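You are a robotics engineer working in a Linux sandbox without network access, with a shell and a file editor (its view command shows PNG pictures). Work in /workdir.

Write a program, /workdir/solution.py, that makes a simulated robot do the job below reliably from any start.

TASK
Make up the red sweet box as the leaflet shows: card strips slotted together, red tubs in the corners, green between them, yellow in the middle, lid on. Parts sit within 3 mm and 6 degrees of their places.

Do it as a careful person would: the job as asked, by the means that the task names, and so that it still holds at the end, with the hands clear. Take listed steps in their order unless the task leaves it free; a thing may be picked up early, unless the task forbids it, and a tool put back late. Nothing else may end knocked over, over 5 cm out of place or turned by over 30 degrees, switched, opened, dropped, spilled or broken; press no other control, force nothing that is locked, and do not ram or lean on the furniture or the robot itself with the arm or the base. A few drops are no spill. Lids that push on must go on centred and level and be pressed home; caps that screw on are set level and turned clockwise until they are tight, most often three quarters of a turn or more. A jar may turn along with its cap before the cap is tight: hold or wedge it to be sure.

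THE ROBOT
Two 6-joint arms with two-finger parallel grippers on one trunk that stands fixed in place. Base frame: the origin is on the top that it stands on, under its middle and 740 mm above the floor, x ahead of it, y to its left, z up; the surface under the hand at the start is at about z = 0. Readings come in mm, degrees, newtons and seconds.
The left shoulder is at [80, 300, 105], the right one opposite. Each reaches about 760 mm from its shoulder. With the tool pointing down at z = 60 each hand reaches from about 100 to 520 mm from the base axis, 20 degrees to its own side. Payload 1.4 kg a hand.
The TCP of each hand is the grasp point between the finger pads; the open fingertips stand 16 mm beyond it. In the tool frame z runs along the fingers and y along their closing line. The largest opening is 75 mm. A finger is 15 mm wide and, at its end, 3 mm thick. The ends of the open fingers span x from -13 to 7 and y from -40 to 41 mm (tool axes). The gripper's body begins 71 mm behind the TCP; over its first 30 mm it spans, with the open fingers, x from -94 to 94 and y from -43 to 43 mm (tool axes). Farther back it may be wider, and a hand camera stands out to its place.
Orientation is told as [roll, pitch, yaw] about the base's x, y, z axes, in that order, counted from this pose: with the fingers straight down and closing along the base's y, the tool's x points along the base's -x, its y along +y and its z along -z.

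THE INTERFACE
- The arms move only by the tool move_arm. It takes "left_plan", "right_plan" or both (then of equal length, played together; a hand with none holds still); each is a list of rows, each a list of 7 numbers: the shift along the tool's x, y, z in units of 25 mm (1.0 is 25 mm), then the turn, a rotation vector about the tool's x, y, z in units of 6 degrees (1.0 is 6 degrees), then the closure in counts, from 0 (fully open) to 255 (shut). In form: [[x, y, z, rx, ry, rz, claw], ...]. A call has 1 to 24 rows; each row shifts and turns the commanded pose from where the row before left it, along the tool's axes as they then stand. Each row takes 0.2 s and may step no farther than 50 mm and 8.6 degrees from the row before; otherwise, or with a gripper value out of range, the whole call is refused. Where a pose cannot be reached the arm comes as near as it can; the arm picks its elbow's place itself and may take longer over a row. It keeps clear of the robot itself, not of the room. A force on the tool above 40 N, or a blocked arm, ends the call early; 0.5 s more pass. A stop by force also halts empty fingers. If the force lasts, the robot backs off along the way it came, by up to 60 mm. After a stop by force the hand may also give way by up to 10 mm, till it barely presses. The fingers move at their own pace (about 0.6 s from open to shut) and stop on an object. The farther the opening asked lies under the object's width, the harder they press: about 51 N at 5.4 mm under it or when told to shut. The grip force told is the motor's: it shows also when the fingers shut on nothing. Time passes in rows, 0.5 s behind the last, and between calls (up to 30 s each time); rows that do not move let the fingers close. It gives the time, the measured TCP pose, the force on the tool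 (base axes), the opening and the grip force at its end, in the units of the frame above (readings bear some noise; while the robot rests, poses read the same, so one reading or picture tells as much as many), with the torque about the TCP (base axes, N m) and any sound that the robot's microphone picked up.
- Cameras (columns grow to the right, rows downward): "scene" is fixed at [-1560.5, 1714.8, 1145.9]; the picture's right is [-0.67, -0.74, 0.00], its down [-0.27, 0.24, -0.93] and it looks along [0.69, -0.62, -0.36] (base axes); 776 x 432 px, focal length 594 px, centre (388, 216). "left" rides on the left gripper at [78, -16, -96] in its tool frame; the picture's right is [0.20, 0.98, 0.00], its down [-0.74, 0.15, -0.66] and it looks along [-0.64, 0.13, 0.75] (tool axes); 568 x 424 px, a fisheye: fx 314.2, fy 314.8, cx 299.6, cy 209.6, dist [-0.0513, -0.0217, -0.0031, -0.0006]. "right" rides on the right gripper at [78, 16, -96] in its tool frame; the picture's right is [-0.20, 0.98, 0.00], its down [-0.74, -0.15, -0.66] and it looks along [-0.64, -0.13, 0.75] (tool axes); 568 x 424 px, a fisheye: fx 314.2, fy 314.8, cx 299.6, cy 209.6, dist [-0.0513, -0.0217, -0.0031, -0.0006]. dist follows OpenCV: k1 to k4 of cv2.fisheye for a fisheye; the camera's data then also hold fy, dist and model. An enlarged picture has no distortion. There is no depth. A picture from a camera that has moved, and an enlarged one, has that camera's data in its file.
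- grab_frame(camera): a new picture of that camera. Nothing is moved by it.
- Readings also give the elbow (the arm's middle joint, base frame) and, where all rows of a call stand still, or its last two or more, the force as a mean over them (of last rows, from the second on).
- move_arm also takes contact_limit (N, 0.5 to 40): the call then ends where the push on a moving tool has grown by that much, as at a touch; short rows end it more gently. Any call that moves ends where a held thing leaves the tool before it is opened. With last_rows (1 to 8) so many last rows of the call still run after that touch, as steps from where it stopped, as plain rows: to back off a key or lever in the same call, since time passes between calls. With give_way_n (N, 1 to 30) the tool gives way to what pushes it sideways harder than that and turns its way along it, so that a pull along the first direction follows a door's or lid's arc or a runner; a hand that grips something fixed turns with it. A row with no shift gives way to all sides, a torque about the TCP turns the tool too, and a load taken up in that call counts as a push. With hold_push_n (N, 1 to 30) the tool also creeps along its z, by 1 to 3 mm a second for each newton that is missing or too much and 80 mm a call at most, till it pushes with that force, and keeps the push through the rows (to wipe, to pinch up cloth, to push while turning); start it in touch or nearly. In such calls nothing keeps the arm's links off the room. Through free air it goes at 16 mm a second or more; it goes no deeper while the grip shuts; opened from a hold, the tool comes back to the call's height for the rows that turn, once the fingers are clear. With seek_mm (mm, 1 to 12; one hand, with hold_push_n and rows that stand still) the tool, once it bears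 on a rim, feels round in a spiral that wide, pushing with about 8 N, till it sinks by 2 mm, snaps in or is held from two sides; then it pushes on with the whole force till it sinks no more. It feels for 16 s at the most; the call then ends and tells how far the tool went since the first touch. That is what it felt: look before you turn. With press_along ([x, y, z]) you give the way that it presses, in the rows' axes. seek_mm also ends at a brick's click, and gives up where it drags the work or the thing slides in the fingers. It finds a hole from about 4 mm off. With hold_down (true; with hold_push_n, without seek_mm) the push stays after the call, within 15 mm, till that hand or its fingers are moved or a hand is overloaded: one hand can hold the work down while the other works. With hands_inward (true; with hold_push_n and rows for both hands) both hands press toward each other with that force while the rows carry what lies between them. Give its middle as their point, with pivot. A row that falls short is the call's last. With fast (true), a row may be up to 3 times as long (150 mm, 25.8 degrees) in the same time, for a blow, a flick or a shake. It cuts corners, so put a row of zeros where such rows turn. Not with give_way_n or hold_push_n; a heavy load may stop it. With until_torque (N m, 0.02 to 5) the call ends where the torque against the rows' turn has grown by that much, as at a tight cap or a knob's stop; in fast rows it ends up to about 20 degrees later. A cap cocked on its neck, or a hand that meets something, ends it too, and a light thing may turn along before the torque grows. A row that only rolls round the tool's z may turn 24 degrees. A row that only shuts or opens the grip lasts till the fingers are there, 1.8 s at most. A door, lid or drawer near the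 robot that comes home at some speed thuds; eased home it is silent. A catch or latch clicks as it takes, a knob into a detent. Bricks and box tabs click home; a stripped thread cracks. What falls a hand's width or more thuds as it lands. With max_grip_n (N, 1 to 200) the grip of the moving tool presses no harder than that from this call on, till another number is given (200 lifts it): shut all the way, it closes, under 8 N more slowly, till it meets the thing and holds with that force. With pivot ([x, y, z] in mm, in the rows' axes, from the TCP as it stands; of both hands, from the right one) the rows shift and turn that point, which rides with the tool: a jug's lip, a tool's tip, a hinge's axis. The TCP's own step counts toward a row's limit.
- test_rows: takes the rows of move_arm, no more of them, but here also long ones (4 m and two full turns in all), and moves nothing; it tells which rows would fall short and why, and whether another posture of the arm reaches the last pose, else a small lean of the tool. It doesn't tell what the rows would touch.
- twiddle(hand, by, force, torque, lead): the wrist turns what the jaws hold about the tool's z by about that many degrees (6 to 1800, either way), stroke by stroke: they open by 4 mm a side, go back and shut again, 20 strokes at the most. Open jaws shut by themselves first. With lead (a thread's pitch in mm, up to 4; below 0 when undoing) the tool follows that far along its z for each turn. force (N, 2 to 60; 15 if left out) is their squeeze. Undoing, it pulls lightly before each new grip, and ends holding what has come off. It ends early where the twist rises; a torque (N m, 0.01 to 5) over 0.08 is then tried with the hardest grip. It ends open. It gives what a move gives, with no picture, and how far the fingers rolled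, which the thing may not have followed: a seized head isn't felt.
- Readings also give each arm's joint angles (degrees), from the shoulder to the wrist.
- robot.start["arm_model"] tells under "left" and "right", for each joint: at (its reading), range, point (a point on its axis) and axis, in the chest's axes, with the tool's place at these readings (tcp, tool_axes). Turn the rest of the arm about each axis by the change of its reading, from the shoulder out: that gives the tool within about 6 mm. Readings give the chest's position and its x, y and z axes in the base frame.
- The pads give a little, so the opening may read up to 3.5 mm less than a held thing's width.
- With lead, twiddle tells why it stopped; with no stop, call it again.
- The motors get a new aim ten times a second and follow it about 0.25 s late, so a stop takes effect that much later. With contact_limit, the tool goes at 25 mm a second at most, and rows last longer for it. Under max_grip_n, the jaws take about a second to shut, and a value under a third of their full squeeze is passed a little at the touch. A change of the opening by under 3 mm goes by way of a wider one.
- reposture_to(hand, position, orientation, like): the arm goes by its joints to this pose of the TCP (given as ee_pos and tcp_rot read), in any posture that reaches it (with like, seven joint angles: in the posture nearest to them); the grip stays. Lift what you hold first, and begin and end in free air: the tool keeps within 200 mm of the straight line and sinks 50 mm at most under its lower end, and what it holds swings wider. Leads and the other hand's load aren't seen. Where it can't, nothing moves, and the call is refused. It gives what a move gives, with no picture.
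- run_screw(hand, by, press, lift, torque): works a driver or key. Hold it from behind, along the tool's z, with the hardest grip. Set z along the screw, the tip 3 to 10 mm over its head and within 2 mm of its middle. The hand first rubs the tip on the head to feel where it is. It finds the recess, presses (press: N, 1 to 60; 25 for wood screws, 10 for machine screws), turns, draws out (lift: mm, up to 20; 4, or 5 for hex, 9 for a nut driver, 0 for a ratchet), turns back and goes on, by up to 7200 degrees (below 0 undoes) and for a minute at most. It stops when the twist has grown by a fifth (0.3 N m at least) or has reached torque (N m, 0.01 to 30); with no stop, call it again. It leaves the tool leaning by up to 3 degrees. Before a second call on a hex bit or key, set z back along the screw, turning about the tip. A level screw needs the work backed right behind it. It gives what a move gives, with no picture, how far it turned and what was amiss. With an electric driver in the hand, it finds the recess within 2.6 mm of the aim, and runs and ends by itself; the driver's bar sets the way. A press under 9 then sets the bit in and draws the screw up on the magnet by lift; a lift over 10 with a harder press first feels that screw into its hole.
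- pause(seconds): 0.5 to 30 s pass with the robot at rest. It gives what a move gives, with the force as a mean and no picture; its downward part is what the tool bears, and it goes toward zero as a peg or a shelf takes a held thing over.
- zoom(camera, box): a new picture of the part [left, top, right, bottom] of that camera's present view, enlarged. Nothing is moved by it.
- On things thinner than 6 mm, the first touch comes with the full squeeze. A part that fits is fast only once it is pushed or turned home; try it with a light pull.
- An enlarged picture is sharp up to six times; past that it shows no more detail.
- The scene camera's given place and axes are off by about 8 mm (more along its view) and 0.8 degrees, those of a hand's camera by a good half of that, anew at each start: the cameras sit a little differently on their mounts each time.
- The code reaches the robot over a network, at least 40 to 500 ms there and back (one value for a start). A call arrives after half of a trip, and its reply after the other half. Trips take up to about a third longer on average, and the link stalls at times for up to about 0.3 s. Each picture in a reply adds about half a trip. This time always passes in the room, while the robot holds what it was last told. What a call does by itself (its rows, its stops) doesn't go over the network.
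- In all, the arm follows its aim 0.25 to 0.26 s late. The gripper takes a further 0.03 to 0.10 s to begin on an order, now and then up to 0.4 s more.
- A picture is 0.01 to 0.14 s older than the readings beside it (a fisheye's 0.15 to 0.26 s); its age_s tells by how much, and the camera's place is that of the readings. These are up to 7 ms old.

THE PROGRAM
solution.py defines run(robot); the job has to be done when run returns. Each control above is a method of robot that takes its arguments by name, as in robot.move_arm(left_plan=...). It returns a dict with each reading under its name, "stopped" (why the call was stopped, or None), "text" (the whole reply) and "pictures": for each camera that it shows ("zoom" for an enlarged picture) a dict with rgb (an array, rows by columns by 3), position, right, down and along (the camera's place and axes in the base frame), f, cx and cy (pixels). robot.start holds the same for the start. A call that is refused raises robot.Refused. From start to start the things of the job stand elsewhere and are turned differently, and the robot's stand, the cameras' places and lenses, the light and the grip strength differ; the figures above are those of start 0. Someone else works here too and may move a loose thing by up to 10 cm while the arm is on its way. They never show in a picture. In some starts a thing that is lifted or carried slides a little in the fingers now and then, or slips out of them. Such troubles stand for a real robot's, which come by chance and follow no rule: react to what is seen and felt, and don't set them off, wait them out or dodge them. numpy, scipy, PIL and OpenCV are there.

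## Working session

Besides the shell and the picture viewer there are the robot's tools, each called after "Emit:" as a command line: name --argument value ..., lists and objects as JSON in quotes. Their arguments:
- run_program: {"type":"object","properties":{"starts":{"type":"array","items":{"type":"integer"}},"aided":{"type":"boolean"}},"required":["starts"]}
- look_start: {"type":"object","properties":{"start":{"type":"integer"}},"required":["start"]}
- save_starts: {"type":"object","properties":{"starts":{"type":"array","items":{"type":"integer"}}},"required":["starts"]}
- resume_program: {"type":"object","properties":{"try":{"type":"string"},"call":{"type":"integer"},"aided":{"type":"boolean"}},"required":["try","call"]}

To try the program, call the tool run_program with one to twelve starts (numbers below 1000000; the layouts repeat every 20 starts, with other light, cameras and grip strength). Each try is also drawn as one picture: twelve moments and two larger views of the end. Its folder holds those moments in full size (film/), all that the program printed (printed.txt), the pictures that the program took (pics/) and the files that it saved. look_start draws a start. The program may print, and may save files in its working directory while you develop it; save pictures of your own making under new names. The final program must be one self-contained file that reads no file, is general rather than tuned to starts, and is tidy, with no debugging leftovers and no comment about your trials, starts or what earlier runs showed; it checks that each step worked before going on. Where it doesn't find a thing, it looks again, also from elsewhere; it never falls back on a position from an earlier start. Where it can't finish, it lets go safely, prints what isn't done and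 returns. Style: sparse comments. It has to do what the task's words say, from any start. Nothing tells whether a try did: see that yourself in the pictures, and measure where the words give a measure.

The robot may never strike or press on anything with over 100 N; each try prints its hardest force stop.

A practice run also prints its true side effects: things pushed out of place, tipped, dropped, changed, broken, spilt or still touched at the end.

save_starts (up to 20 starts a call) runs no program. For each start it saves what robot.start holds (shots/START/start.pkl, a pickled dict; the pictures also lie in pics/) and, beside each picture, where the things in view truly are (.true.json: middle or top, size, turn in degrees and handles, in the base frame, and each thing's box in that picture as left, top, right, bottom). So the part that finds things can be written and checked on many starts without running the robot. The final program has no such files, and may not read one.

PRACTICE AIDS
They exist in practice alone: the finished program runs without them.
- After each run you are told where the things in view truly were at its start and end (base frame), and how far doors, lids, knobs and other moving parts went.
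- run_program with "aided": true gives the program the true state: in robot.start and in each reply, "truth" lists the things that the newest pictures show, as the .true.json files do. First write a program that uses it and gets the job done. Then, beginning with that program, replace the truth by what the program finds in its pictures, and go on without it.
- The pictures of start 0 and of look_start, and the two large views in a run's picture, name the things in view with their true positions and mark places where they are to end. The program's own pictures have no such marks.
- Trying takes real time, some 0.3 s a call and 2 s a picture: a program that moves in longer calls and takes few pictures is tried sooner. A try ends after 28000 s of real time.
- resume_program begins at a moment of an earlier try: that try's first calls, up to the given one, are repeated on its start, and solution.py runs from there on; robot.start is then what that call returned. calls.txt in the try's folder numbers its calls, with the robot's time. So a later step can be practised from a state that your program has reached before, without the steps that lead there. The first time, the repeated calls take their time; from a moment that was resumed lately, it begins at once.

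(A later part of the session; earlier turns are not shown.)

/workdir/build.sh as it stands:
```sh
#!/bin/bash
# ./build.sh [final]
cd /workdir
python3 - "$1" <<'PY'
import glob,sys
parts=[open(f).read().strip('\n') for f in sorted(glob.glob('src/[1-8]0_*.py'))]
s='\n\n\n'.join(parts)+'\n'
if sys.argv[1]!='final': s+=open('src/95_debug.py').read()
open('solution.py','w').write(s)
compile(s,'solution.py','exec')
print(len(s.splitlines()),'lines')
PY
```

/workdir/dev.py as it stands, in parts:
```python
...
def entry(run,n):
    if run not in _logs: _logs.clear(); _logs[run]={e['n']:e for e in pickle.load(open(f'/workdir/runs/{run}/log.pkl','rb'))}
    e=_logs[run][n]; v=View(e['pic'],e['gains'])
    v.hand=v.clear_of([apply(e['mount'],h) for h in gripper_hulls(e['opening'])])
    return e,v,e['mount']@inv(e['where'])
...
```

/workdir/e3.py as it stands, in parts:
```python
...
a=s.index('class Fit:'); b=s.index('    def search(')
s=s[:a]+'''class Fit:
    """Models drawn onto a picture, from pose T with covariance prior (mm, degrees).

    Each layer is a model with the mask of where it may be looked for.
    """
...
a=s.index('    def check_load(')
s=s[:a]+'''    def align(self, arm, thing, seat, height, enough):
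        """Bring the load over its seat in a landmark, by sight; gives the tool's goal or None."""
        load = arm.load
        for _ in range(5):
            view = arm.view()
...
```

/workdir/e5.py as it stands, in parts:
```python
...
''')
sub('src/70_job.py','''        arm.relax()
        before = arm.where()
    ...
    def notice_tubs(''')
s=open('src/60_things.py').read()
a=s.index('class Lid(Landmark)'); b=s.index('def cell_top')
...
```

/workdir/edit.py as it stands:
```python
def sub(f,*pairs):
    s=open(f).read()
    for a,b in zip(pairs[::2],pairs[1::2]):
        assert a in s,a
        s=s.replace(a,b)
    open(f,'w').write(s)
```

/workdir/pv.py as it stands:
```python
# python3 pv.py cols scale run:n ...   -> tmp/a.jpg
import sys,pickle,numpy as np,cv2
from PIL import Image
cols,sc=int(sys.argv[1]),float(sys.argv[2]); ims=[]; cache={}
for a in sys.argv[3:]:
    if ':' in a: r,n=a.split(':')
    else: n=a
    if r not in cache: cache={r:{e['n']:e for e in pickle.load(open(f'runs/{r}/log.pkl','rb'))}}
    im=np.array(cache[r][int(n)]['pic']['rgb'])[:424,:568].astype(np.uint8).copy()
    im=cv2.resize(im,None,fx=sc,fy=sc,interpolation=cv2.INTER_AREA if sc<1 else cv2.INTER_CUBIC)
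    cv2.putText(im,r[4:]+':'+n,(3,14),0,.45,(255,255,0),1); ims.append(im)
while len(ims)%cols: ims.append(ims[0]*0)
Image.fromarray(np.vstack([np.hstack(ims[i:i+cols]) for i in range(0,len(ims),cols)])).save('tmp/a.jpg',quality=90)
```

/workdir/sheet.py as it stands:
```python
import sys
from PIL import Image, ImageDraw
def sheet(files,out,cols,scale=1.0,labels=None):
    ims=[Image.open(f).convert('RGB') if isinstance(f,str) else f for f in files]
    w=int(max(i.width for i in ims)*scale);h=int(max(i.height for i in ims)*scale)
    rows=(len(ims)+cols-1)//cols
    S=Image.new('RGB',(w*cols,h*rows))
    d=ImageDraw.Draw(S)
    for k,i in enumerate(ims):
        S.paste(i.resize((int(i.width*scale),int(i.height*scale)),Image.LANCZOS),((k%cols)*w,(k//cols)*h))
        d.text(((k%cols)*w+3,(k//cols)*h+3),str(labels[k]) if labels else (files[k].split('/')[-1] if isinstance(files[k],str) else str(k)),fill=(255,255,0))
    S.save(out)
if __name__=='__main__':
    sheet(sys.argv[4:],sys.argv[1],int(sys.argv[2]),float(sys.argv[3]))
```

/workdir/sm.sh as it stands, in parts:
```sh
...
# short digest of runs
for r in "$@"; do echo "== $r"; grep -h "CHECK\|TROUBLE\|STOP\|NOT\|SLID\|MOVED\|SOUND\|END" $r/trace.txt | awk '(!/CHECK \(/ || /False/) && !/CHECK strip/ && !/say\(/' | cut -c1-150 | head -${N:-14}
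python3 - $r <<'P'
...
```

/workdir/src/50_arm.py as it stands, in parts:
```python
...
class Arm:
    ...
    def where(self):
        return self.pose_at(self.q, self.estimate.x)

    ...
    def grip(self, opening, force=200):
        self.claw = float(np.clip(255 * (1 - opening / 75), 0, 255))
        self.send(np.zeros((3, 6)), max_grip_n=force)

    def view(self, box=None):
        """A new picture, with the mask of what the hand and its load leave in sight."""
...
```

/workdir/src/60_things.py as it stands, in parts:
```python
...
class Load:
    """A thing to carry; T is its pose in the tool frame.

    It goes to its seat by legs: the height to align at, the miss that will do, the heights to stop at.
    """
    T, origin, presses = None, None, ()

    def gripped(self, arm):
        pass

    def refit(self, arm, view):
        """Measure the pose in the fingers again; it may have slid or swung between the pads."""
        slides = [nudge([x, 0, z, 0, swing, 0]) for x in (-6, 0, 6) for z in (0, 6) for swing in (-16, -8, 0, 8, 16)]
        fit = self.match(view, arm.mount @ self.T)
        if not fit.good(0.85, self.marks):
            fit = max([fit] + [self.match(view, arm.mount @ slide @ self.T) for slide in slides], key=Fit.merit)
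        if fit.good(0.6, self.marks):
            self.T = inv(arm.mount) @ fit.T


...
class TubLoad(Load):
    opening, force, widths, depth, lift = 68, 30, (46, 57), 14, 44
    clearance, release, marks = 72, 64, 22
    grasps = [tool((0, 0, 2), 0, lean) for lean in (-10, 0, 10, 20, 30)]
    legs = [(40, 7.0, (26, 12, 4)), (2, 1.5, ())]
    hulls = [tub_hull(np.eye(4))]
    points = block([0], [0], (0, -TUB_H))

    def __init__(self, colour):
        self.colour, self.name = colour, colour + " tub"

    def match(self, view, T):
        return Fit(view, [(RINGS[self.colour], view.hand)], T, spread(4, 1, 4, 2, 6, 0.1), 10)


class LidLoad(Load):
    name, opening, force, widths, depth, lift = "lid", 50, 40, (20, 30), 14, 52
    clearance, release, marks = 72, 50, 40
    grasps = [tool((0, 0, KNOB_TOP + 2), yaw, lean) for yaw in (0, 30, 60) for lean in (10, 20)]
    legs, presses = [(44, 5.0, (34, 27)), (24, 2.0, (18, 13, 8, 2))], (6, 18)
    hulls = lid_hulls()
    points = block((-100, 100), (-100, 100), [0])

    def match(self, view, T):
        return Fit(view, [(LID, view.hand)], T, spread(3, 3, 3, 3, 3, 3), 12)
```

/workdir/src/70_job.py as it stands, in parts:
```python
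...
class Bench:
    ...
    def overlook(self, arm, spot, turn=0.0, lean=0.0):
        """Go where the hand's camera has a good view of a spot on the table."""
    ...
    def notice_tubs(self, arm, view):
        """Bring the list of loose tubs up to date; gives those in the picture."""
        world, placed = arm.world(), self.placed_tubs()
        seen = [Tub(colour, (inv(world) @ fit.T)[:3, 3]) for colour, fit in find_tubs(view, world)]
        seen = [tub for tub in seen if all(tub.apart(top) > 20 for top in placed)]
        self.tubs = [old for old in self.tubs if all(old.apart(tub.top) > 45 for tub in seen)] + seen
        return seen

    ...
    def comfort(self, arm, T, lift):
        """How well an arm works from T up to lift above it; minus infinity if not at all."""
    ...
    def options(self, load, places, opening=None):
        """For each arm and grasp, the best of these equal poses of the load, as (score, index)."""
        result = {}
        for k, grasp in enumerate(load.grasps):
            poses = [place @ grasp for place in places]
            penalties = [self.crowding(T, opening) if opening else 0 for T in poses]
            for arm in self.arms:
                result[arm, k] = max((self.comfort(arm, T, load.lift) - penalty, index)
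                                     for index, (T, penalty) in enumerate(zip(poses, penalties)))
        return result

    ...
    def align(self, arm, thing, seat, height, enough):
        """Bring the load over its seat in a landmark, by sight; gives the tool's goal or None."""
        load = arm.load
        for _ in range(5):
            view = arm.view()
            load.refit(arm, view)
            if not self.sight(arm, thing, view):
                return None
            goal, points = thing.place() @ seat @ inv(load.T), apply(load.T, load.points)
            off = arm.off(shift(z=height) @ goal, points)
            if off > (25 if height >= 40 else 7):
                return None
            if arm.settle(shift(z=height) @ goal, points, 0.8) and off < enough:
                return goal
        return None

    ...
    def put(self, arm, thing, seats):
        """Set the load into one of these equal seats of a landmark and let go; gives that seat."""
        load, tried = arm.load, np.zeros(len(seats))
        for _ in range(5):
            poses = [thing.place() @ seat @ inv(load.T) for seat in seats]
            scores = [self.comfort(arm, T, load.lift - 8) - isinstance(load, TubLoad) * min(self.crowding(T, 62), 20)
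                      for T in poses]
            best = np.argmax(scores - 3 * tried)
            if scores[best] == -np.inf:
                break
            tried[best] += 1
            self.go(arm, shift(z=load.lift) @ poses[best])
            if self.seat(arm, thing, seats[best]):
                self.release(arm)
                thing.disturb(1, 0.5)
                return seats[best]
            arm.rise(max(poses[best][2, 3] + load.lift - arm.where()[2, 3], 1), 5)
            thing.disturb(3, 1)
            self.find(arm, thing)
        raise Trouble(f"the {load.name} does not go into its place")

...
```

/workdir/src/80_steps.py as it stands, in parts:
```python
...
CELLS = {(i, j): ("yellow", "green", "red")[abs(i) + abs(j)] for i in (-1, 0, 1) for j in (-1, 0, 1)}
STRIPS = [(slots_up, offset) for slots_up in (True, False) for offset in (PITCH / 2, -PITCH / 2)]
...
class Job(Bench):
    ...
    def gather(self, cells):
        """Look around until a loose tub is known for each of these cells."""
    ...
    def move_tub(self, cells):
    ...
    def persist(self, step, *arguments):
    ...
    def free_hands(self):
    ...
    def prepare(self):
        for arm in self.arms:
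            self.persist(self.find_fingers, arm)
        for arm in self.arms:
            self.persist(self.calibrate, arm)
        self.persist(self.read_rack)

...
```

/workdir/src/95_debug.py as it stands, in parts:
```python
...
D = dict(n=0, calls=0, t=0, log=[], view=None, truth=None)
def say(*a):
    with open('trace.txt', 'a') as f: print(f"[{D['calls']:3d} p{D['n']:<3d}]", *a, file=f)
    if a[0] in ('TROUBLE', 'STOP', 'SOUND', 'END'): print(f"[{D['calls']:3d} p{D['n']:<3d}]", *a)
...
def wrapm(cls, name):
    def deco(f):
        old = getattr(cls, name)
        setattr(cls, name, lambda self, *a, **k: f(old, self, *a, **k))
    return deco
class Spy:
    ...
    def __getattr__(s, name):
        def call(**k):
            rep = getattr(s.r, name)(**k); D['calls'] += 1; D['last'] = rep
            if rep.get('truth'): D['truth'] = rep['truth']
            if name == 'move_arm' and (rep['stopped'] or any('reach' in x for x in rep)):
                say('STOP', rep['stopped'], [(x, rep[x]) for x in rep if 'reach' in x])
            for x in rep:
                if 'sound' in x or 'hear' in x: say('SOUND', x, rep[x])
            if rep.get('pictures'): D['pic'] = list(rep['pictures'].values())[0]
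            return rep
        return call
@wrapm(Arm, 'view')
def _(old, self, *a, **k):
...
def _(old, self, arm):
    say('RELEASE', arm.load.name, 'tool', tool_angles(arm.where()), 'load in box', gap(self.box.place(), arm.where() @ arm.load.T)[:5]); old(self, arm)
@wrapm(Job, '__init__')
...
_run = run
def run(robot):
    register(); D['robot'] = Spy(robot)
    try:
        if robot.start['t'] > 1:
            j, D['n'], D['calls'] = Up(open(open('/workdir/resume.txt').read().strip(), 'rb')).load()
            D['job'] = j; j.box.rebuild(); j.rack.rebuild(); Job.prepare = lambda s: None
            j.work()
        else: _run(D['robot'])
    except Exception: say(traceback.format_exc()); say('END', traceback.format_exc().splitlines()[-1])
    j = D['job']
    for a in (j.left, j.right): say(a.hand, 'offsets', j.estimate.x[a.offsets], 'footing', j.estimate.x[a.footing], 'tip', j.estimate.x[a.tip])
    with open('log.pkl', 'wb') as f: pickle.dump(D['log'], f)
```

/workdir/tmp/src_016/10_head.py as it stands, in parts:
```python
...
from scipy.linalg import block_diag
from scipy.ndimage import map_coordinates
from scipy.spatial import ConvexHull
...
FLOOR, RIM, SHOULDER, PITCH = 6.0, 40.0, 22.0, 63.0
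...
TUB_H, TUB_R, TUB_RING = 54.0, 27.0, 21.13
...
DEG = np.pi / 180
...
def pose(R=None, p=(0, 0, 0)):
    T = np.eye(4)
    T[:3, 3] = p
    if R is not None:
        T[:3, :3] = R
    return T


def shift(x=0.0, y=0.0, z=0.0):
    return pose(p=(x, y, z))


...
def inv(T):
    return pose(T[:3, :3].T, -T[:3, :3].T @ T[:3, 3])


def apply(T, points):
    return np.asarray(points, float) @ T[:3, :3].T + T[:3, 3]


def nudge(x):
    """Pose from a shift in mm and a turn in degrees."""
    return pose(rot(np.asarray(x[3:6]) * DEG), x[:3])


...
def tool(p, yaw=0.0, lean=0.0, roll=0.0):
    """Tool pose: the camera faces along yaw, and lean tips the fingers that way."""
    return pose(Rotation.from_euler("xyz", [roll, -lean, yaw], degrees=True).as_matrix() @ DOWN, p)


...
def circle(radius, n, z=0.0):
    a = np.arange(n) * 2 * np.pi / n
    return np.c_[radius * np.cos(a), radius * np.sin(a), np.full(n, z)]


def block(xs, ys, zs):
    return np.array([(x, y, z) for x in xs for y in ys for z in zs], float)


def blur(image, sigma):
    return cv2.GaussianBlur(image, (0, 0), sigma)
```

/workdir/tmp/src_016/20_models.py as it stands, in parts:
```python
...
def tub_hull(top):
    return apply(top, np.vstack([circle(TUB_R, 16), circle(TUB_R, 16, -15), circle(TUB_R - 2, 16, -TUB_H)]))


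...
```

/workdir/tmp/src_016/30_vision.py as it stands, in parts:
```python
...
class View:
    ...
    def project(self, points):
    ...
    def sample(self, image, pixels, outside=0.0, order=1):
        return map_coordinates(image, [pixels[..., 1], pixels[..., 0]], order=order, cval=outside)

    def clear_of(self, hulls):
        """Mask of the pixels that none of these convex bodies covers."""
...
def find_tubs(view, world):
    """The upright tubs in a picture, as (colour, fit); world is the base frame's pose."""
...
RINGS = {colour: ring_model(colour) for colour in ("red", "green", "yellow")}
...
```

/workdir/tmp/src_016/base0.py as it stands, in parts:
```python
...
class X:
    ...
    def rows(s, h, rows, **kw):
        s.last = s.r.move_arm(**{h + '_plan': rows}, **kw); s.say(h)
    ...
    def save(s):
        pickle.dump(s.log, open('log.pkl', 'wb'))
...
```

View /workdir/tmp/a.jpg

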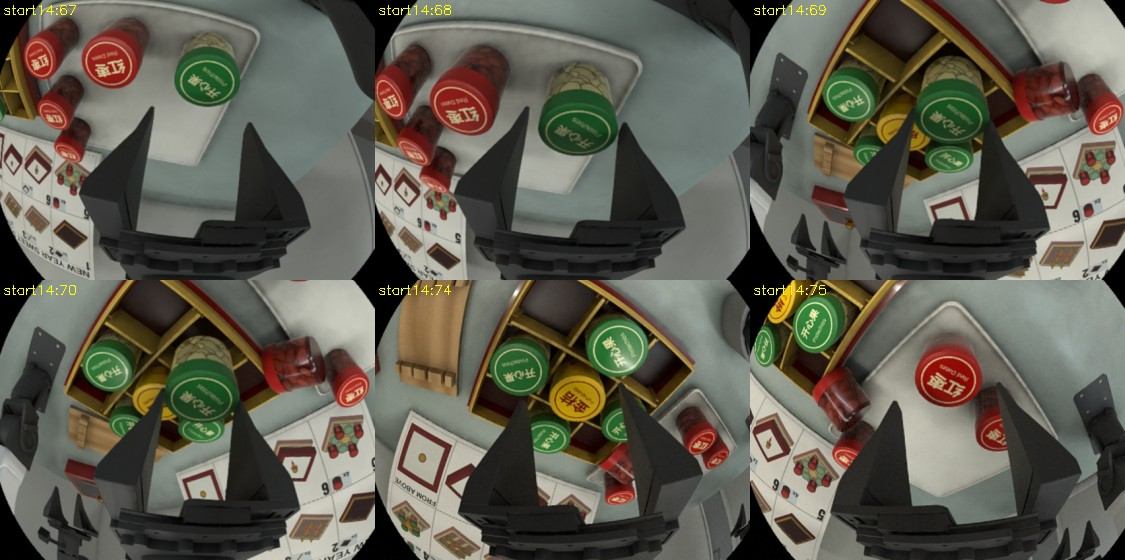

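```bash
cd /workdir; cat > tmp/e.py <<'E'
import sys; sys.path.insert(0,'/workdir')
from edit import sub
sub('src/60_things.py',
'''    T, origin, presses = None, None, ()
''','''    T, origin, presses, tips_above = None, None, (), 0
''',
'''68, 30, (46, 57), 14, 44
    clearance, release, marks = 72, 64, 22
    grasps = [tool((0, 0, 2), 0, lean) for lean in (-10, 0, 10, 20, 30)]
    legs = [(40, 7.0, (26, 12, 4)), (2, 1.5, ())]
''','''68, 30, (46, 57), 18, 66
    clearance, release, marks, tips_above = 88, 64, 22, RIM
    grasps = [tool((0, 0, -2), 0, lean) for lean in (-10, 0, 10, 20, 30)]
    legs = [(62, 7.0, (40, 26, 12, 4)), (2, 1.5, ())]
''',
'''50, 40, (20, 30), 14, 52
    clearance, release, marks = 72, 50, 40
''','''50, 40, (20, 30), 14, 58
    clearance, release, marks = 80, 50, 40
''','[(44, 5.0, (34, 27))','[(50, 5.0, (36, 27))')
sub('src/70_job.py',
'''            off = arm.off(shift(z=height) @ goal, points)
''','''            goal[2, 3] += max(load.tips_above + 16 - goal[2, 3], 0)
            off = arm.off(shift(z=height) @ goal, points)
''',
'''self.comfort(arm, T, load.lift - 8)''','''self.comfort(arm, T, min(load.lift - 8, 44))''',
'''self.comfort(arm, T, load.lift) - penalty''','''self.comfort(arm, T, min(load.lift, 50)) - penalty''')
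sub('src/95_debug.py',
'''            rep = getattr(s.r, name)(**k); D['calls'] += 1; D['last'] = rep
''','''            fake = False
            if name == 'move_arm':
                key = [x for x in k if 'plan' in x][0]; rows = k[key]; hand = key[:-5]
                if D.get('drop') is not None and getattr(D['job'], hand).load and np.abs(np.array(rows)[:, :6]).max() > 0:
                    if D['drop'] < len(rows):
                        n = D['drop']; rows = k[key] = rows[:n] + [r[:6] + [0.0] for r in rows[n:n + 2]]; fake = True; D['drop'] = None
                    else: D['drop'] -= len(rows)
                for r in rows: D['cmd'] = D['cmd'] @ nudge(np.array(r[:6]) * [25, 25, 25, 6, 6, 6])
            rep = getattr(s.r, name)(**k); D['calls'] += 1; D['last'] = rep
            D['fake'] = fake and not rep['stopped']
            if D['fake']: rep['stopped'] = 'EMULATED: the held thing left the tool'
''',
'''@wrapm(Arm, 'view')''','''import json
MODE = json.load(open('/workdir/mode.json'))
RNG = np.random.default_rng(MODE.get('seed', 0))
@wrapm(Arm, 'send')
def _(old, self, rows, **k):
    D['cmd'] = D.setdefault('aims', {}).get(self.hand, self.first)
    try: return old(self, rows, **k)
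    except Slipped:
        if D['fake']: self.aim = D['cmd']; self.claw = 0.0
        raise
    finally: D['aims'][self.hand] = D['cmd'] if D['fake'] or not (D['last']['stopped'] or any('reach' in x for x in D['last'])) else self.read
@wrapm(Arm, '__init__')
def _(old, self, *a):
    old(self, *a); self.first = self.read
@wrapm(Job, 'take')
def _(old, self, arm, load, *a, **k):
    D['drop'] = None; kind = load.name.split()[-1]
    old(self, arm, load, *a, **k)
    D['takes'] = D.get('takes', 0) + 1
    if type(load).__name__ in ('TubLoad', 'StripLoad', 'LidLoad') and not D.get('dropped') and RNG.random() < MODE.get(kind, 0):
        D['drop'] = int(RNG.integers(0, 16)); D['dropped'] = MODE.get('rest', True)
    else: D['dropped'] = D.get('dropped') and type(load).__name__ not in ('TubLoad', 'StripLoad', 'LidLoad')
@wrapm(Arm, 'view')''',
'''        else: _run(D['robot'])
''','''        elif MODE.get('script'): exec(open('/workdir/' + MODE['script']).read(), globals())
        else: _run(D['robot'])
''',
'''    say('RELEASE',''','''    D['drop'] = None; say('RELEASE',''')
E
python3 tmp/e.py
cat > x_drop.py <<'E'
j = Job(D['robot']); j.prepare()
for s in STRIPS: j.persist(j.insert_strip, *s)
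for k in range(13):
    cells = [c for c in CELLS if c not in j.box.tubs and any(t.colour == CELLS[c] for t in j.tubs)] if k else list(CELLS)
    if not cells: break
    if not k: j.gather(cells)
    j.gather = lambda cells: None
    try: j.move_tub([cells[RNG.integers(len(cells))]])
    except Trouble as t:
        say('TROUBLE', t); arm = j.busy[0]; spot = arm.where()[:2, 3]
        if arm.load: j.free_hands()
        if isinstance(t, Slipped):
            arm.grip(75)
            for turn in (0, 60, -60):
                j.overlook(arm, spot, turn); v = arm.view(); j.notice_tubs(arm, v)
                say('DROP', spot, [(x['name'][:3], x['centre'], x['tilt']) for x in D['truth'] or [] if 'tub' in x['name'] and 'tray' not in x['name'] and x['tilt'] > 5])
E
echo '{"tub":0.75,"rest":false,"script":"x_drop.py","seed":1}' > mode.json; ./build.sh
```

```text
1692 lines
```

Emit:
run_program --starts '[15,16,17]' --aided true

```text
start 15: the program ran to its end; ended at 1033 s after 686 calls; force stops 0; side effects: none; picture: runs/019_start15/film.png
truly, at the start (base frame, mm): 
truly, at the end (base frame, mm): red sweet box middle [377.0, 3.0, 20.0], turned 100.0 degrees; slotted card strip middle [371.0, 35.0, 23.0], turned 10.0 degrees; slotted card strip middle [382.0, -27.0, 23.0], turned 10.0 degrees; slotted card strip middle [408.0, 9.0, 23.0], turned 100.0 degrees; slotted card strip middle [346.0, -2.0, 23.0], turned 100.0 degrees; pistachio tub middle [386.0, 134.0, 35.0], turned -168.0 degrees; red date tub middle [301.0, 258.0, 35.0], turned -74.0 degrees; red date tub middle [304.0, 188.0, 35.0], turned -68.0 degrees; kumquat tub middle [410.0, 289.0, 35.0], turned -80.0 degrees; pistachio tub middle [386.0, -58.0, 33.0],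 turned -77.0 degrees; red date tub middle [304.0, 53.0, 33.0], turned -126.0 degrees; pistachio tub middle [480.0, 263.0, 34.0], turned -5.0 degrees; red date tub middle [328.0, -66.0, 33.0], turned -114.0 degrees; sweet box lid middle [395.0, -404.0, 36.0], turned -96.0 degrees; white tub tray middle [375.0, 280.0, 7.0], turned -90.0 degrees; sweet set leaflet middle [627.0, -20.0, 133.0], turned -90.0 degrees
[224 p54 ] STOP EMULATED: the held thing left the tool []
[224 p54 ] TROUBLE the red tub has slipped from the fingers
[245 p59 ] STOP EMULATED: the held thing left the tool []
[245 p59 ] TROUBLE the red tub has slipped from the fingers
[268 p64 ] STOP EMULATED: the held thing left the tool []
[268 p64 ] TROUBLE the green tub has slipped from the fingers
[298 p71 ] STOP EMULATED: the held thing left the tool []
[298 p71 ] TROUBLE the green tub has slipped from the fingers
[403 p90 ] TROUBLE the green tub does not go into its place
[429 p92 ] STOP EMULATED: the held thing left the tool []
[429 p92 ] TROUBLE the red tub has slipped from the fingers
[452 p98 ] STOP EMULATED: the held thing left the tool []
[452 p98 ] TROUBLE the yellow tub has slipped from the fingers
[477 p104] STOP EMULATED: the held thing left the tool []
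[477 p104] TROUBLE the green tub has slipped from the fingers
[537 p117] STOP EMULATED: the held thing left the tool []
[537 p117] TROUBLE the red tub has slipped from the fingers
[652 p138] STOP EMULATED: the held thing left the tool []
[652 p138] TROUBLE the red tub has slipped from the fingers
[675 p143] STOP EMULATED: the held thing left the tool []
[675 p143] TROUBLE the green tub has slipped from the fingers

start 16: the program ran to its end; ended at 910 s after 517 calls; force stops 0; side effects: none; picture: runs/019_start16/film.png
truly, at the start (base frame, mm): 
truly, at the end (base frame, mm): red sweet box middle [329.0, -49.0, 20.0], turned -98.0 degrees; slotted card strip middle [333.0, -18.0, 23.0], turned -8.0 degrees; slotted card strip middle [324.0, -80.0, 23.0], turned -8.0 degrees; slotted card strip middle [360.0, -53.0, 23.0], turned 82.0 degrees; slotted card strip middle [298.0, -44.0, 23.0], turned 82.0 degrees; pistachio tub middle [241.0, 314.0, 35.0], turned -115.0 degrees; red date tub middle [262.0, 208.0, 35.0], turned -73.0 degrees; red date tub middle [241.0, 146.0, 35.0], turned -71.0 degrees; kumquat tub middle [328.0, -50.0, 33.0], turned -41.0 degrees; pistachio tub middle [337.0, 13.0, 33.0], turned -42.0 degrees; red date tub middle [276.0, 22.0, 33.0], turned -100.0 degrees; pistachio tub middle [453.0, 71.0, 26.0], turned 167.0 degrees; pistachio tub middle [380.0, 76.0, 33.0], turned -33.0 degrees; red date tub middle [257.0, -102.0, 33.0], turned -137.0 degrees; sweet box lid middle [287.0, -468.0, 36.0], turned -75.0 degrees; strip rack middle [322.0, -258.0, 10.0], turned -91.0 degrees
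[195 p49 ] STOP EMULATED: the held thing left the tool []
[195 p49 ] TROUBLE the red tub has slipped from the fingers
[219 p55 ] STOP EMULATED: the held thing left the tool []
[219 p55 ] TROUBLE the red tub has slipped from the fingers
[243 p61 ] STOP EMULATED: the held thing left the tool []
[243 p61 ] TROUBLE the green tub has slipped from the fingers
[269 p68 ] STOP EMULATED: the held thing left the tool []
[269 p68 ] TROUBLE the green tub has slipped from the fingers
[294 p74 ] STOP stopped in row 15 (left hand): the held thing left the tool; the commanded pose is now the measured one []
[294 p74 ] TROUBLE the green tub has slipped from the fingers
[350 p86 ] STOP EMULATED: the held thing left the tool []
[350 p86 ] TROUBLE the red tub has slipped from the fingers
[376 p93 ] STOP EMULATED: the held thing left the tool []
[376 p93 ] TROUBLE the red tub has slipped from the fingers
[400 p99 ] STOP EMULATED: the held thing left the tool []
[400 p99 ] TROUBLE the red tub has slipped from the fingers
[423 p105] STOP EMULATED: the held thing left the tool []
[423 p105] TROUBLE the red tub has slipped from the fingers
[506 p123] STOP EMULATED: the held thing left the tool []
[506 p123] TROUBLE the red tub has slipped from the fingers

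start 17: the program ran to its end; ended at 881 s after 533 calls; force stops 0; side effects: none; picture: runs/019_start17/film.png
truly, at the start (base frame, mm): 
truly, at the end (base frame, mm): red sweet box middle [240.0, -91.0, 20.0], turned -94.0 degrees; slotted card strip middle [242.0, -59.0, 23.0], turned -4.0 degrees; slotted card strip middle [238.0, -122.0, 23.0], turned -4.0 degrees; slotted card strip middle [271.0, -93.0, 23.0], turned 86.0 degrees; slotted card strip middle [209.0, -89.0, 23.0], turned 86.0 degrees; pistachio tub middle [236.0, -154.0, 33.0], turned -37.0 degrees; red date tub middle [191.0, 180.0, 35.0], turned -68.0 degrees; red date tub middle [179.0, -20.0, 47.0], turned -73.0 degrees; kumquat tub middle [240.0, -94.0, 33.0], turned -40.0 degrees; pistachio tub middle [366.0, 31.0, 32.0], turned -25.0 degrees; red date tub middle [244.0, -25.0, 49.0], turned 44.0 degrees; pistachio tub middle [303.0, -95.0, 33.0], turned -111.0 degrees; red date tub middle [174.0, -148.0, 48.0], turned -105.0 degrees; sweet box lid middle [294.0, -546.0, 36.0], turned -62.0 degrees; strip rack middle [297.0, -297.0, 10.0], turned -80.0 degrees; white tub tray middle [275.0, 180.0, 7.0], turned -90.0 degrees
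[178 p44 ] STOP EMULATED: the held thing left the tool []
[178 p44 ] TROUBLE the red tub has slipped from the fingers
[202 p50 ] STOP EMULATED: the held thing left the tool []
[202 p50 ] TROUBLE the red tub has slipped from the fingers
[227 p55 ] STOP EMULATED: the held thing left the tool []
[227 p55 ] TROUBLE the green tub has slipped from the fingers
[248 p60 ] STOP EMULATED: the held thing left the tool []
[248 p60 ] TROUBLE the green tub has slipped from the fingers
[310 p73 ] STOP EMULATED: the held thing left the tool []
[310 p73 ] TROUBLE the red tub has slipped from the fingers
[332 p78 ] STOP EMULATED: the held thing left the tool []
[332 p78 ] TROUBLE the green tub has slipped from the fingers
[355 p83 ] STOP EMULATED: the held thing left the tool []
[355 p83 ] TROUBLE the green tub has slipped from the fingers
[379 p89 ] STOP stopped in row 10 (left hand): the held thing left the tool; the commanded pose is now the measured one []
[379 p89 ] TROUBLE the red tub has slipped from the fingers
[403 p95 ] STOP EMULATED: the held thing left the tool []
[403 p95 ] TROUBLE the red tub has slipped from the fingers
[522 p116] STOP EMULATED: the held thing left the tool []
[522 p116] TROUBLE the red tub has slipped from the fingers
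```

```bash
cd /workdir; for s in 15 16 17; do echo == $s; grep "DROP\|EMUL\|stopped in" runs/019_start$s/trace.txt | awk '/DROP/{n++; if(n%3==1) print}' | sed 's/  */ /g; s/\.0//g' | cut -c1-200; done; awk '/ p7[5-9] | p8[0-2] /' runs/019_start15/trace.txt | cut -c1-140 | sed 's/  */ /g' | grep -v "sight\|tubs" | head -32
```

```text
== 15
[228 p55 ] DROP [309. 215.] []
[249 p60 ] DROP [303.3 54.7] []
[272 p65 ] DROP [385.5 92.6] [('pis', [478, 263, 34], 87)]
[302 p72 ] DROP [438.3 18.5] [('pis', [478, 263, 34], 87)]
[433 p93 ] DROP [305.8 52. ] [('pis', [478, 263, 34], 87)]
[456 p99 ] DROP [421.3 234.3] [('pis', [478, 263, 34], 87)]
[481 p105] DROP [389.3 -57.8] [('pis', [478, 263, 34], 87)]
[541 p118] DROP [438.5 121.4] [('pis', [480, 263, 34], 87), ('red', [453, 173, 38], 8)]
[656 p139] DROP [323.3 171.8] [('pis', [480, 263, 34], 87)]
[679 p144] DROP [374.4 98. ] [('pis', [386, 134, 35], 23), ('pis', [480, 263, 34], 87)]
== 16
[199 p50 ] DROP [287.2 54.9] [('red', [318, 121, 38], 9)]
[223 p56 ] DROP [270. 23.8] []
[247 p62 ] DROP [348.3 40.6] [('pis', [382, 83, 34], 24)]
[273 p69 ] DROP [411.6 -11.4] [('pis', [453, 71, 26], 87), ('pis', [382, 83, 34], 24)]
[298 p75 ] DROP [319.4 230.2] [('pis', [453, 71, 26], 87), ('pis', [382, 83, 34], 24)]
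[354 p87 ] DROP [385.2 71.1] [('pis', [453, 71, 26], 87), ('pis', [380, 77, 33], 18)]
[380 p94 ] DROP [404.9 115.7] [('pis', [453, 71, 26], 87), ('pis', [380, 76, 33], 18)]
[404 p100] DROP [407.1 94.6] [('pis', [453, 71, 26], 87), ('pis', [380, 76, 33], 18)]
[427 p106] DROP [ 254. -100.6] [('pis', [453, 71, 26], 87), ('pis', [380, 76, 33], 18)]
[510 p124] DROP [ 252. -100.7] [('pis', [453, 71, 26], 87), ('pis', [380, 76, 33], 18)]
== 17
[182 p45 ] DROP [188.3 41.5] [('red', [194, 79, 38], 7)]
[206 p51 ] DROP [179.9 -18.1] []
[231 p56 ] DROP [311. 69.2] [('pis', [312, 137, 34], 87)]
[252 p61 ] DROP [321.8 -24.4] [('pis', [368, 32, 33], 66), ('pis', [312, 137, 34], 87)]
[314 p74 ] DROP [182.8 -23.4] [('red', [183, -21, 47], 39), ('pis', [368, 32, 33], 66), ('pis', [312, 137, 34], 87)]
[336 p79 ] DROP [192.4 276.9] [('red', [183, -21, 47], 39), ('pis', [368, 32, 33], 66), ('pis', [312, 137, 34], 87)]
[359 p84 ] DROP [281.2 158.1] [('red', [183, -21, 47], 39), ('pis', [368, 32, 33], 66), ('pis', [312, 137, 34], 87)]
[383 p90 ] DROP [352.9 107.5] [('red', [183, -21, 47], 39), ('pis', [365, 32, 32], 66), ('pis', [312, 137, 34], 87)]
[407 p96 ] DROP [ 176.9 -143.6] [('red', [183, -21, 47], 40), ('pis', [366, 31, 32], 66), ('pis', [312, 137, 34], 87), ('red', [174, -148, 48], 48)]
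[526 p117] DROP [216.6 -92.4] [('red', [179, -20, 47], 40), ('pis', [366, 31, 32], 66), ('red', [244, -25, 49], 120), ('pis', [314, 140, 34], 87), ('red', [174, -148, 48], 46)]
[314 p75 ] settle 9.9 -> 1.3 in 1
[317 p76 ] settle 2.2 -> 0.2 in 1
[319 p77 ] grip 0 -> 52.8 27.1 moved [-0.1 -0.2 0.1 -0. 0. -0. ]
[323 p78 ] load green tub 0.94/50 [-0.2 -0.1 0.1 0.8 0.7 -0. ] 
[329 p78 ] settle 17.5 -> 32.4 in 6
[330 p79 ] load green tub 0.92/49 [ 0. 0. 0. -0. 0.2 0. ] 
[337 p81 ] load green tub 1.00/53 [ 0.2 -0. -0.1 0. 0. 0. ] 
```

```bash
cd /workdir; python3 pv.py 3 0.8 019_start15:144 019_start16:69 019_start17:61 74 117 119
```

```text
(no output)
```

View /workdir/tmp/a.jpg

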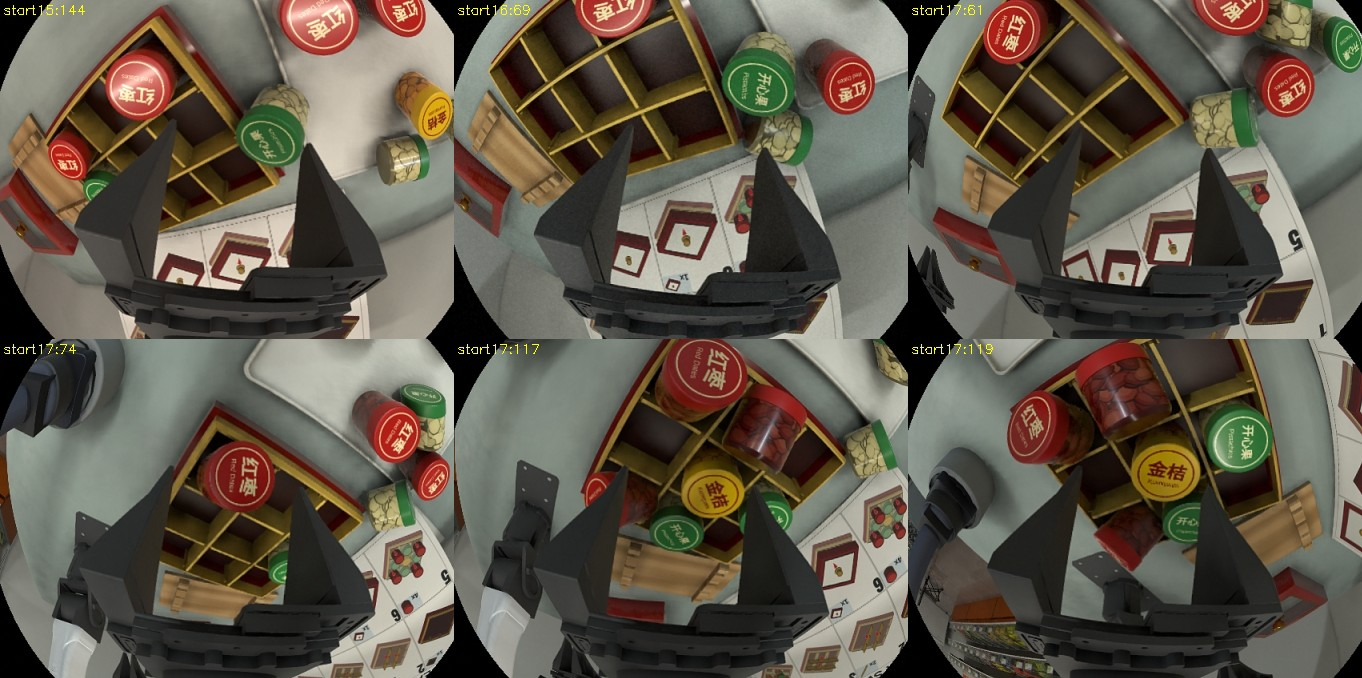

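```bash
cd /workdir; cat > src/35_fallen.py <<'E'
# ---------------------------------------------------------------- fallen parts

COLOUR_BINS = (20, 20, 10, 5)


def colour_codes(view):
    """Each pixel's bin by two colour ratios, brightness and roughness."""
    r, g, b = np.log(np.moveaxis(blur(view.rgb, 1.0), 2, 0) + 8)
    light = np.log(blur(view.rgb.max(2), 0.7) + 8)
    rough = np.log(blur(np.abs(light - blur(light, 2.5)), 2.5) + 0.01)
    level = np.percentile(light[view.lens > 0], 75)
    bins = (r - g + 1.2) / 0.16, (g - b + 0.5) / 0.14, (blur(light, 1.5) - level + 2.1) / 0.28, (rough + 4.6) / 0.55
    return np.ravel_multi_index([part.astype(int) for part in bins], COLOUR_BINS, mode="clip")


def colour_shares(codes, weights=None):
    counts = np.bincount(codes, weights, np.prod(COLOUR_BINS)).reshape(COLOUR_BINS).astype(float)
    return gaussian_filter(counts, (0.7, 0.7, 1.0, 0.7), mode="nearest").ravel() / (counts.sum() + 1)


class Skin:
    """Patches of a part's surface about its middle: place, normal, area and kind of colouring."""

    def __init__(self, patches):
        self.points, self.normals, self.areas, self.kinds = (
            np.concatenate([np.broadcast_to(patch[k], (len(patch[0]), *np.shape(patch[k])[1:])) for patch in patches])
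            for k in range(4))

    def seen(self, view, poses):
        """For each pose and patch, the pixel and the share of the picture that it fills."""
        turns = poses[:, :3, :3].transpose(0, 2, 1)
        points = self.points @ turns + poses[:, None, :3, 3]
        far = np.linalg.norm(points, axis=2)
        facing = np.maximum(-((self.normals @ turns) * points).sum(2), 0) / far
        columns, rows = np.moveaxis(np.clip(view.project(points).round(), 0, view.size - 1).astype(int), 2, 0)
        return (rows, columns), self.areas * facing / far ** 2


def tub_skin():
    outward, half = circle(1, 18), TUB_H / 2
    sides = [(circle(radius, 18, half - depth), outward, 2 * np.pi * radius * band / 18, kind)
             for radius, depth, band, kind in ((27, 3, 7, 0), (27, 11, 7, 0), (25, 18, 10, 2), (25, 29, 10, 2),
                                               (25, 40, 10, 2), (25, 50, 10, 2))]
    ends = [(circle(radius, n, side * half), [[0, 0, side]], area / n, kind) for radius, n, side, area, kind in
            ((25, 18, 1, 770, 0), (17, 12, 1, 1000, 1), (8, 6, 1, 520, 1), (21, 12, -1, 1300, 2), (9, 6, -1, 660, 2))]
    return Skin(sides + ends)


class Looks:
    """The colours of one kind of part, learnt where its pose is known, to find it in any other pose."""

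    def __init__(self, skin):
        self.skin, self.samples = skin, []

    def learn(self, view, T, clear):
        pixels, fill = self.skin.seen(view, T[None])
        self.samples.append(np.c_[view.codes[pixels][0], (fill * clear[pixels])[0], self.skin.kinds])

    def evidence(self, view, clear, regions):
        """For each kind of colouring, how much better it explains a pixel than the pixel's region does."""
        codes, weights, kinds = np.vstack(self.samples).T
        usual = np.zeros(view.codes.shape)
        for region in np.unique(regions):
            inside = (regions == region) & (clear > 0)
            usual[inside] = colour_shares(view.codes[inside])[view.codes[inside]]
        own = np.array([colour_shares(codes[kinds == kind].astype(int), 1e4 * weights[kinds == kind])[view.codes]
                        for kind in np.unique(kinds)])
        return np.clip(np.log((own + 1e-5) / (usual + 1e-4)), -2.5, 2.5) * clear

    def locate(self, sights, low, high):
        """The likeliest pose with its middle in a region, and its score; sights are (view, world, evidence)."""
        def scores(poses):
            total, filled = 0, 0
            for view, world, evidence in sights:
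                pixels, fill = self.skin.seen(view, world @ poses)
                values = evidence[(self.skin.kinds, *pixels)]
                weight = np.sum((apply(world, (low + high) / 2)) ** 2) / 2500
                total, filled = total + (fill * values).sum(1) * weight, filled + (fill * (values != 0)).sum(1) * weight
            return total, filled

        rng = np.random.default_rng(0)
        spots = rng.uniform(low, high, (60000, 3))
        hints = sum(view.sample(blur(evidence.max(0), 6), view.project(apply(world, spots))) for view, world, evidence in sights)
        poses = np.tile(np.eye(4), (6000, 1, 1))
        poses[:, :3, 3] = spots[np.argsort(-hints)[:6000]]
        poses[:, :3, :3] = Rotation.random(6000, rng).as_matrix()
        for size in (8, 8, 6, 5, 4, 3, 2, 1.5, 1):
            best = poses[np.argsort(-scores(poses)[0])[:int(12 * size)]]
            poses = np.repeat(best, 12, 0)
            poses[:, :3, 3] = np.clip(poses[:, :3, 3] + rng.normal(0, 0.7 * size, (len(poses), 3)), low, high)
            poses[:, :3, :3] = poses[:, :3, :3] @ Rotation.from_rotvec(rng.normal(0, 2 * DEG * size, (len(poses), 3))).as_matrix()
            poses[::12] = best
        total, filled = scores(poses)
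        best = total.argmax()
        return poses[best], total[best], filled[best]
E
sed -i 's/from scipy.ndimage import map_coordinates/from scipy.ndimage import gaussian_filter, map_coordinates/' src/10_head.py
sed -i "s#\[1-8\]0_#[1-8][05]_#" build.sh dev.py
cat > t34.py <<'E'
from dev import *
import sys
SK=tub_skin()
def prep(run,n):
    e,v,w=entry(run,n); v.codes=colour_codes(v)
    v.tubs=find_tubs(v,w); return e,v,w
def teach(run,ns):
    looks={c:Looks(SK) for c in RINGS}
    for n in ns:
        e,v,w=prep(run,n)
        for c,f in v.tubs:
            near=[tub_hull(g.T) for _,g in v.tubs if np.linalg.norm(g.T[:3,3])<np.linalg.norm(f.T[:3,3])]
            looks[c].learn(v,f.T@shift(z=-27),v.hand&v.clear_of(near))
    return looks
def sight(looks,c,run,n):
    e,v,w=prep(run,n)
    clear=v.hand&v.clear_of([tub_hull(f.T) for _,f in v.tubs]+[tub_hull(w@e['places']['box']@shift(*top)) for _,top in e['tubs'].values()])
    regions=v.clear_of([apply(w@e['places']['box'],block((-106,106),(-106,106),(0,40)))])
    return v,w,looks[c].evidence(v,clear,regions)
def draw(v,w,T,ev):
    im=np.clip(v.rgb,0,255).astype(np.uint8).copy()
    for r,z,col in((27,27,(0,255,255)),(27,13,(0,255,255)),(25,-27,(255,0,255))):
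        cv2.polylines(im,[v.project(apply(w@T,circle(r,24,z))).round().astype(np.int32)],True,col,1)
    e=np.clip(128+50*np.dstack([ev[0],ev[2],ev[2]]),0,255).astype(np.uint8)
    u=v.project(apply(w@T,[0,0,0])).round().astype(int); u=np.clip(u,90,[568-90,424-90])
    return [x[u[1]-90:u[1]+90,u[0]-90:u[0]+90] for x in (im,e)]
cases=[('019_start15',range(48,54),'green',(144,145,146),(386,134,35,23)),('019_start15',range(48,54),'green',(65,66,67),(478,263,34,87)),
('019_start16',range(44,49),'green',(62,63,64),(382,83,34,24)),('019_start16',range(44,49),'green',(69,70,71),(453,71,26,87)),
('019_start17',range(39,44),'green',(56,57,58),(312,137,34,87)),('019_start17',range(39,44),'green',(61,62,63),(368,32,33,66)),
('019_start17',range(39,44),'red',(74,75,76),(183,-21,47,39)),('019_start17',range(39,44),'red',(96,97,98),(174,-148,48,48)),('019_start17',range(39,44),'red',(117,118,119),(244,-25,49,120)),
('018_start14',(66,67,68),'red',(82,83,85),(289,-12,37,90)),('016_start7',(96,97,98,103,104),'red',(129,130,131),(311,183,33,90))]
if __name__=='__main__':
  tiles=[]; L={}
  for run,tn,c,ns,tr in cases:
    if run not in L: L[run]=teach(run,tn)
    looks=L[run]; S=[sight(looks,c,run,n) for n in ns]; t0=time.time()
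    T,sc,fl=looks[c].locate(S,np.array([tr[0]-50,tr[1]-40,24]),np.array([tr[0]+40,tr[1]+50,80]))
    print(run,c,tr,T[:3,3].round(),'tilt',round(np.arccos(T[2,2])/DEG),'score %.2f filled %.2f'%(sc,fl),'%.1fs'%(time.time()-t0), 'upright found',[min([np.linalg.norm((inv(w)@f.T)[:2,3]-T[:2,3]) for _,f in v.tubs]+[99]).__round__() for v,w,_ in S])
    tiles.append(np.hstack(draw(S[0][0],S[0][1],T,S[0][2])))
  while len(tiles)%4: tiles.append(tiles[0]*0)
  Image.fromarray(np.vstack([np.hstack(tiles[i:i+4]) for i in range(0,len(tiles),4)])).save('tmp/a.jpg',quality=90)
E
python3 t34.py
```

```text
019_start15 green (386, 134, 35, 23) [384. 135.  33.] tilt 23 score 7.20 filled 3.57 1.2s upright found [99, 99, 99]
019_start15 green (478, 263, 34, 87) [477. 265.  28.] tilt 148 score 2.30 filled 1.83 1.7s upright found [68, 66, 69]
019_start16 green (382, 83, 34, 24) [376.  85.  34.] tilt 27 score 7.69 filled 3.52 1.6s upright found [68, 73, 68]
019_start16 green (453, 71, 26, 87) [403.  81.  36.] tilt 71 score 6.93 filled 4.33 2.0s upright found [65, 99, 99]
019_start17 green (312, 137, 34, 87) [305. 149.  35.] tilt 90 score 3.82 filled 2.19 2.3s upright found [57, 57, 57]
019_start17 green (368, 32, 33, 66) [364.  44.  32.] tilt 70 score 3.79 filled 3.08 1.1s upright found [67, 99, 99]
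019_start17 red (183, -21, 47, 39) [181. -11.  41.] tilt 20 score 2.07 filled 3.55 1.2s upright found [99, 99, 99]
019_start17 red (174, -148, 48, 48) [ 175. -156.   54.] tilt 53 score 2.18 filled 3.18 1.1s upright found [99, 99, 99]
019_start17 red (244, -25, 49, 120) [252.  -8.  46.] tilt 92 score 0.63 filled 2.81 1.1s upright found [79, 79, 80]
018_start14 red (289, -12, 37, 90) [288. -14.  40.] tilt 112 score 4.07 filled 3.31 1.1s upright found [81, 80, 76]
016_start7 red (311, 183, 33, 90) [299. 197.  54.] tilt 135 score 2.71 filled 2.40 0.9s upright found [75, 65, 75]
```

View /workdir/tmp/a.jpg

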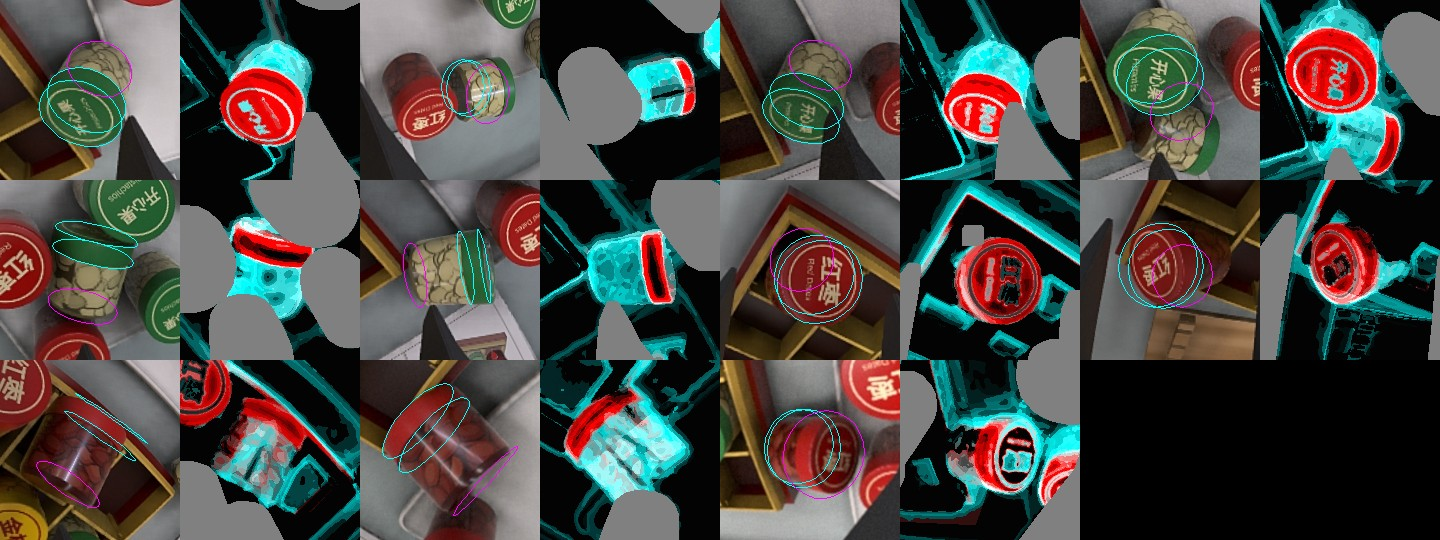

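```bash
cd /workdir; cat > tmp/e.py <<'E'
import sys; sys.path.insert(0,'/workdir')
from edit import sub
sub('src/35_fallen.py',
'(20, 20, 10, 5)','(30, 26, 12)',
'''by two colour ratios, brightness and roughness."""
    r, g, b = np.log(np.moveaxis(blur(view.rgb, 1.0), 2, 0) + 8)
    light = np.log(blur(view.rgb.max(2), 0.7) + 8)
    rough = np.log(blur(np.abs(light - blur(light, 2.5)), 2.5) + 0.01)
    level = np.percentile(light[view.lens > 0], 75)
    bins = (r - g + 1.2) / 0.16, (g - b + 0.5) / 0.14, (blur(light, 1.5) - level + 2.1) / 0.28, (rough + 4.6) / 0.55
''','''by two colour ratios and its brightness."""
    r, g, b = np.log(np.moveaxis(blur(view.rgb, 1.2), 2, 0) + 4)
    light = np.maximum(r, g)
    bins = (r - g + 1.2) / 0.11, (g - b + 0.5) / 0.11, (light - np.percentile(light[view.lens > 0], 75) + 2.3) / 0.25
''','(0.7, 0.7, 1.0, 0.7)','(0.8, 0.8, 1.2)',
'''        poses = np.tile(np.eye(4), (6000, 1, 1))
        poses[:, :3, 3] = spots[np.argsort(-hints)[:6000]]
        poses[:, :3, :3] = Rotation.random(6000, rng).as_matrix()
        for size in (8, 8, 6, 5, 4, 3, 2, 1.5, 1):
            best = poses[np.argsort(-scores(poses)[0])[:int(12 * size)]]
            poses = np.repeat(best, 12, 0)
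''','''        poses = np.tile(np.eye(4), (6000, 1, 1))
        poses[:, :3, 3] = spots[np.argsort(-hints)[:6000]]
        poses[:, :3, :3] = Rotation.random(6000, rng).as_matrix()
        best = poses[np.argsort(-scores(poses)[0])[:256]]
        for size, count in ((8, 256), (7, 200), (6, 128), (5, 64), (4, 32), (3, 32), (3, 16), (2, 16), (2, 8), (1, 8), (1, 8)):
            poses = np.repeat(best[:count], 12, 0)
''',
'''            poses[::12] = best
        total, filled = scores(poses)
''','''            poses[::12] = best[:count]
            total = scores(poses)[0].reshape(count, 12)
            best = poses[12 * np.arange(count) + total.argmax(1)][np.argsort(-total.max(1))]
        poses = best
        total, filled = scores(poses)
''')
E
python3 tmp/e.py; sed -i 's/tr\[0\]-50,tr\[1\]-40,24/tr[0]-30,tr[1]-40,24/' t34.py; python3 t34.py
```

```text
019_start15 green (386, 134, 35, 23) [385. 134.  33.] tilt 23 score 7.47 filled 3.68 1.7s upright found [99, 99, 99]
019_start15 green (478, 263, 34, 87) [473. 269.  33.] tilt 102 score 2.53 filled 2.24 1.9s upright found [71, 69, 72]
019_start16 green (382, 83, 34, 24) [376.  85.  34.] tilt 24 score 7.91 filled 3.59 1.5s upright found [67, 73, 68]
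019_start16 green (453, 71, 26, 87) [423.  75.  31.] tilt 98 score 4.36 filled 3.97 2.3s upright found [74, 99, 99]
019_start17 green (312, 137, 34, 87) [305. 147.  37.] tilt 96 score 4.23 filled 2.27 1.8s upright found [56, 56, 56]
019_start17 green (368, 32, 33, 66) [365.  46.  32.] tilt 68 score 4.98 filled 3.18 2.0s upright found [66, 99, 99]
019_start17 red (183, -21, 47, 39) [181. -11.  44.] tilt 23 score 2.57 filled 3.70 1.4s upright found [99, 99, 99]
019_start17 red (174, -148, 48, 48) [ 182. -151.   52.] tilt 56 score 2.32 filled 3.42 2.5s upright found [99, 99, 99]
019_start17 red (244, -25, 49, 120) [257.  -5.  47.] tilt 85 score 0.95 filled 2.80 2.6s upright found [83, 83, 84]
018_start14 red (289, -12, 37, 90) [289. -16.  38.] tilt 112 score 4.55 filled 3.40 1.7s upright found [81, 80, 76]
016_start7 red (311, 183, 33, 90) [299. 196.  58.] tilt 127 score 2.77 filled 2.58 1.3s upright found [76, 66, 75]
```

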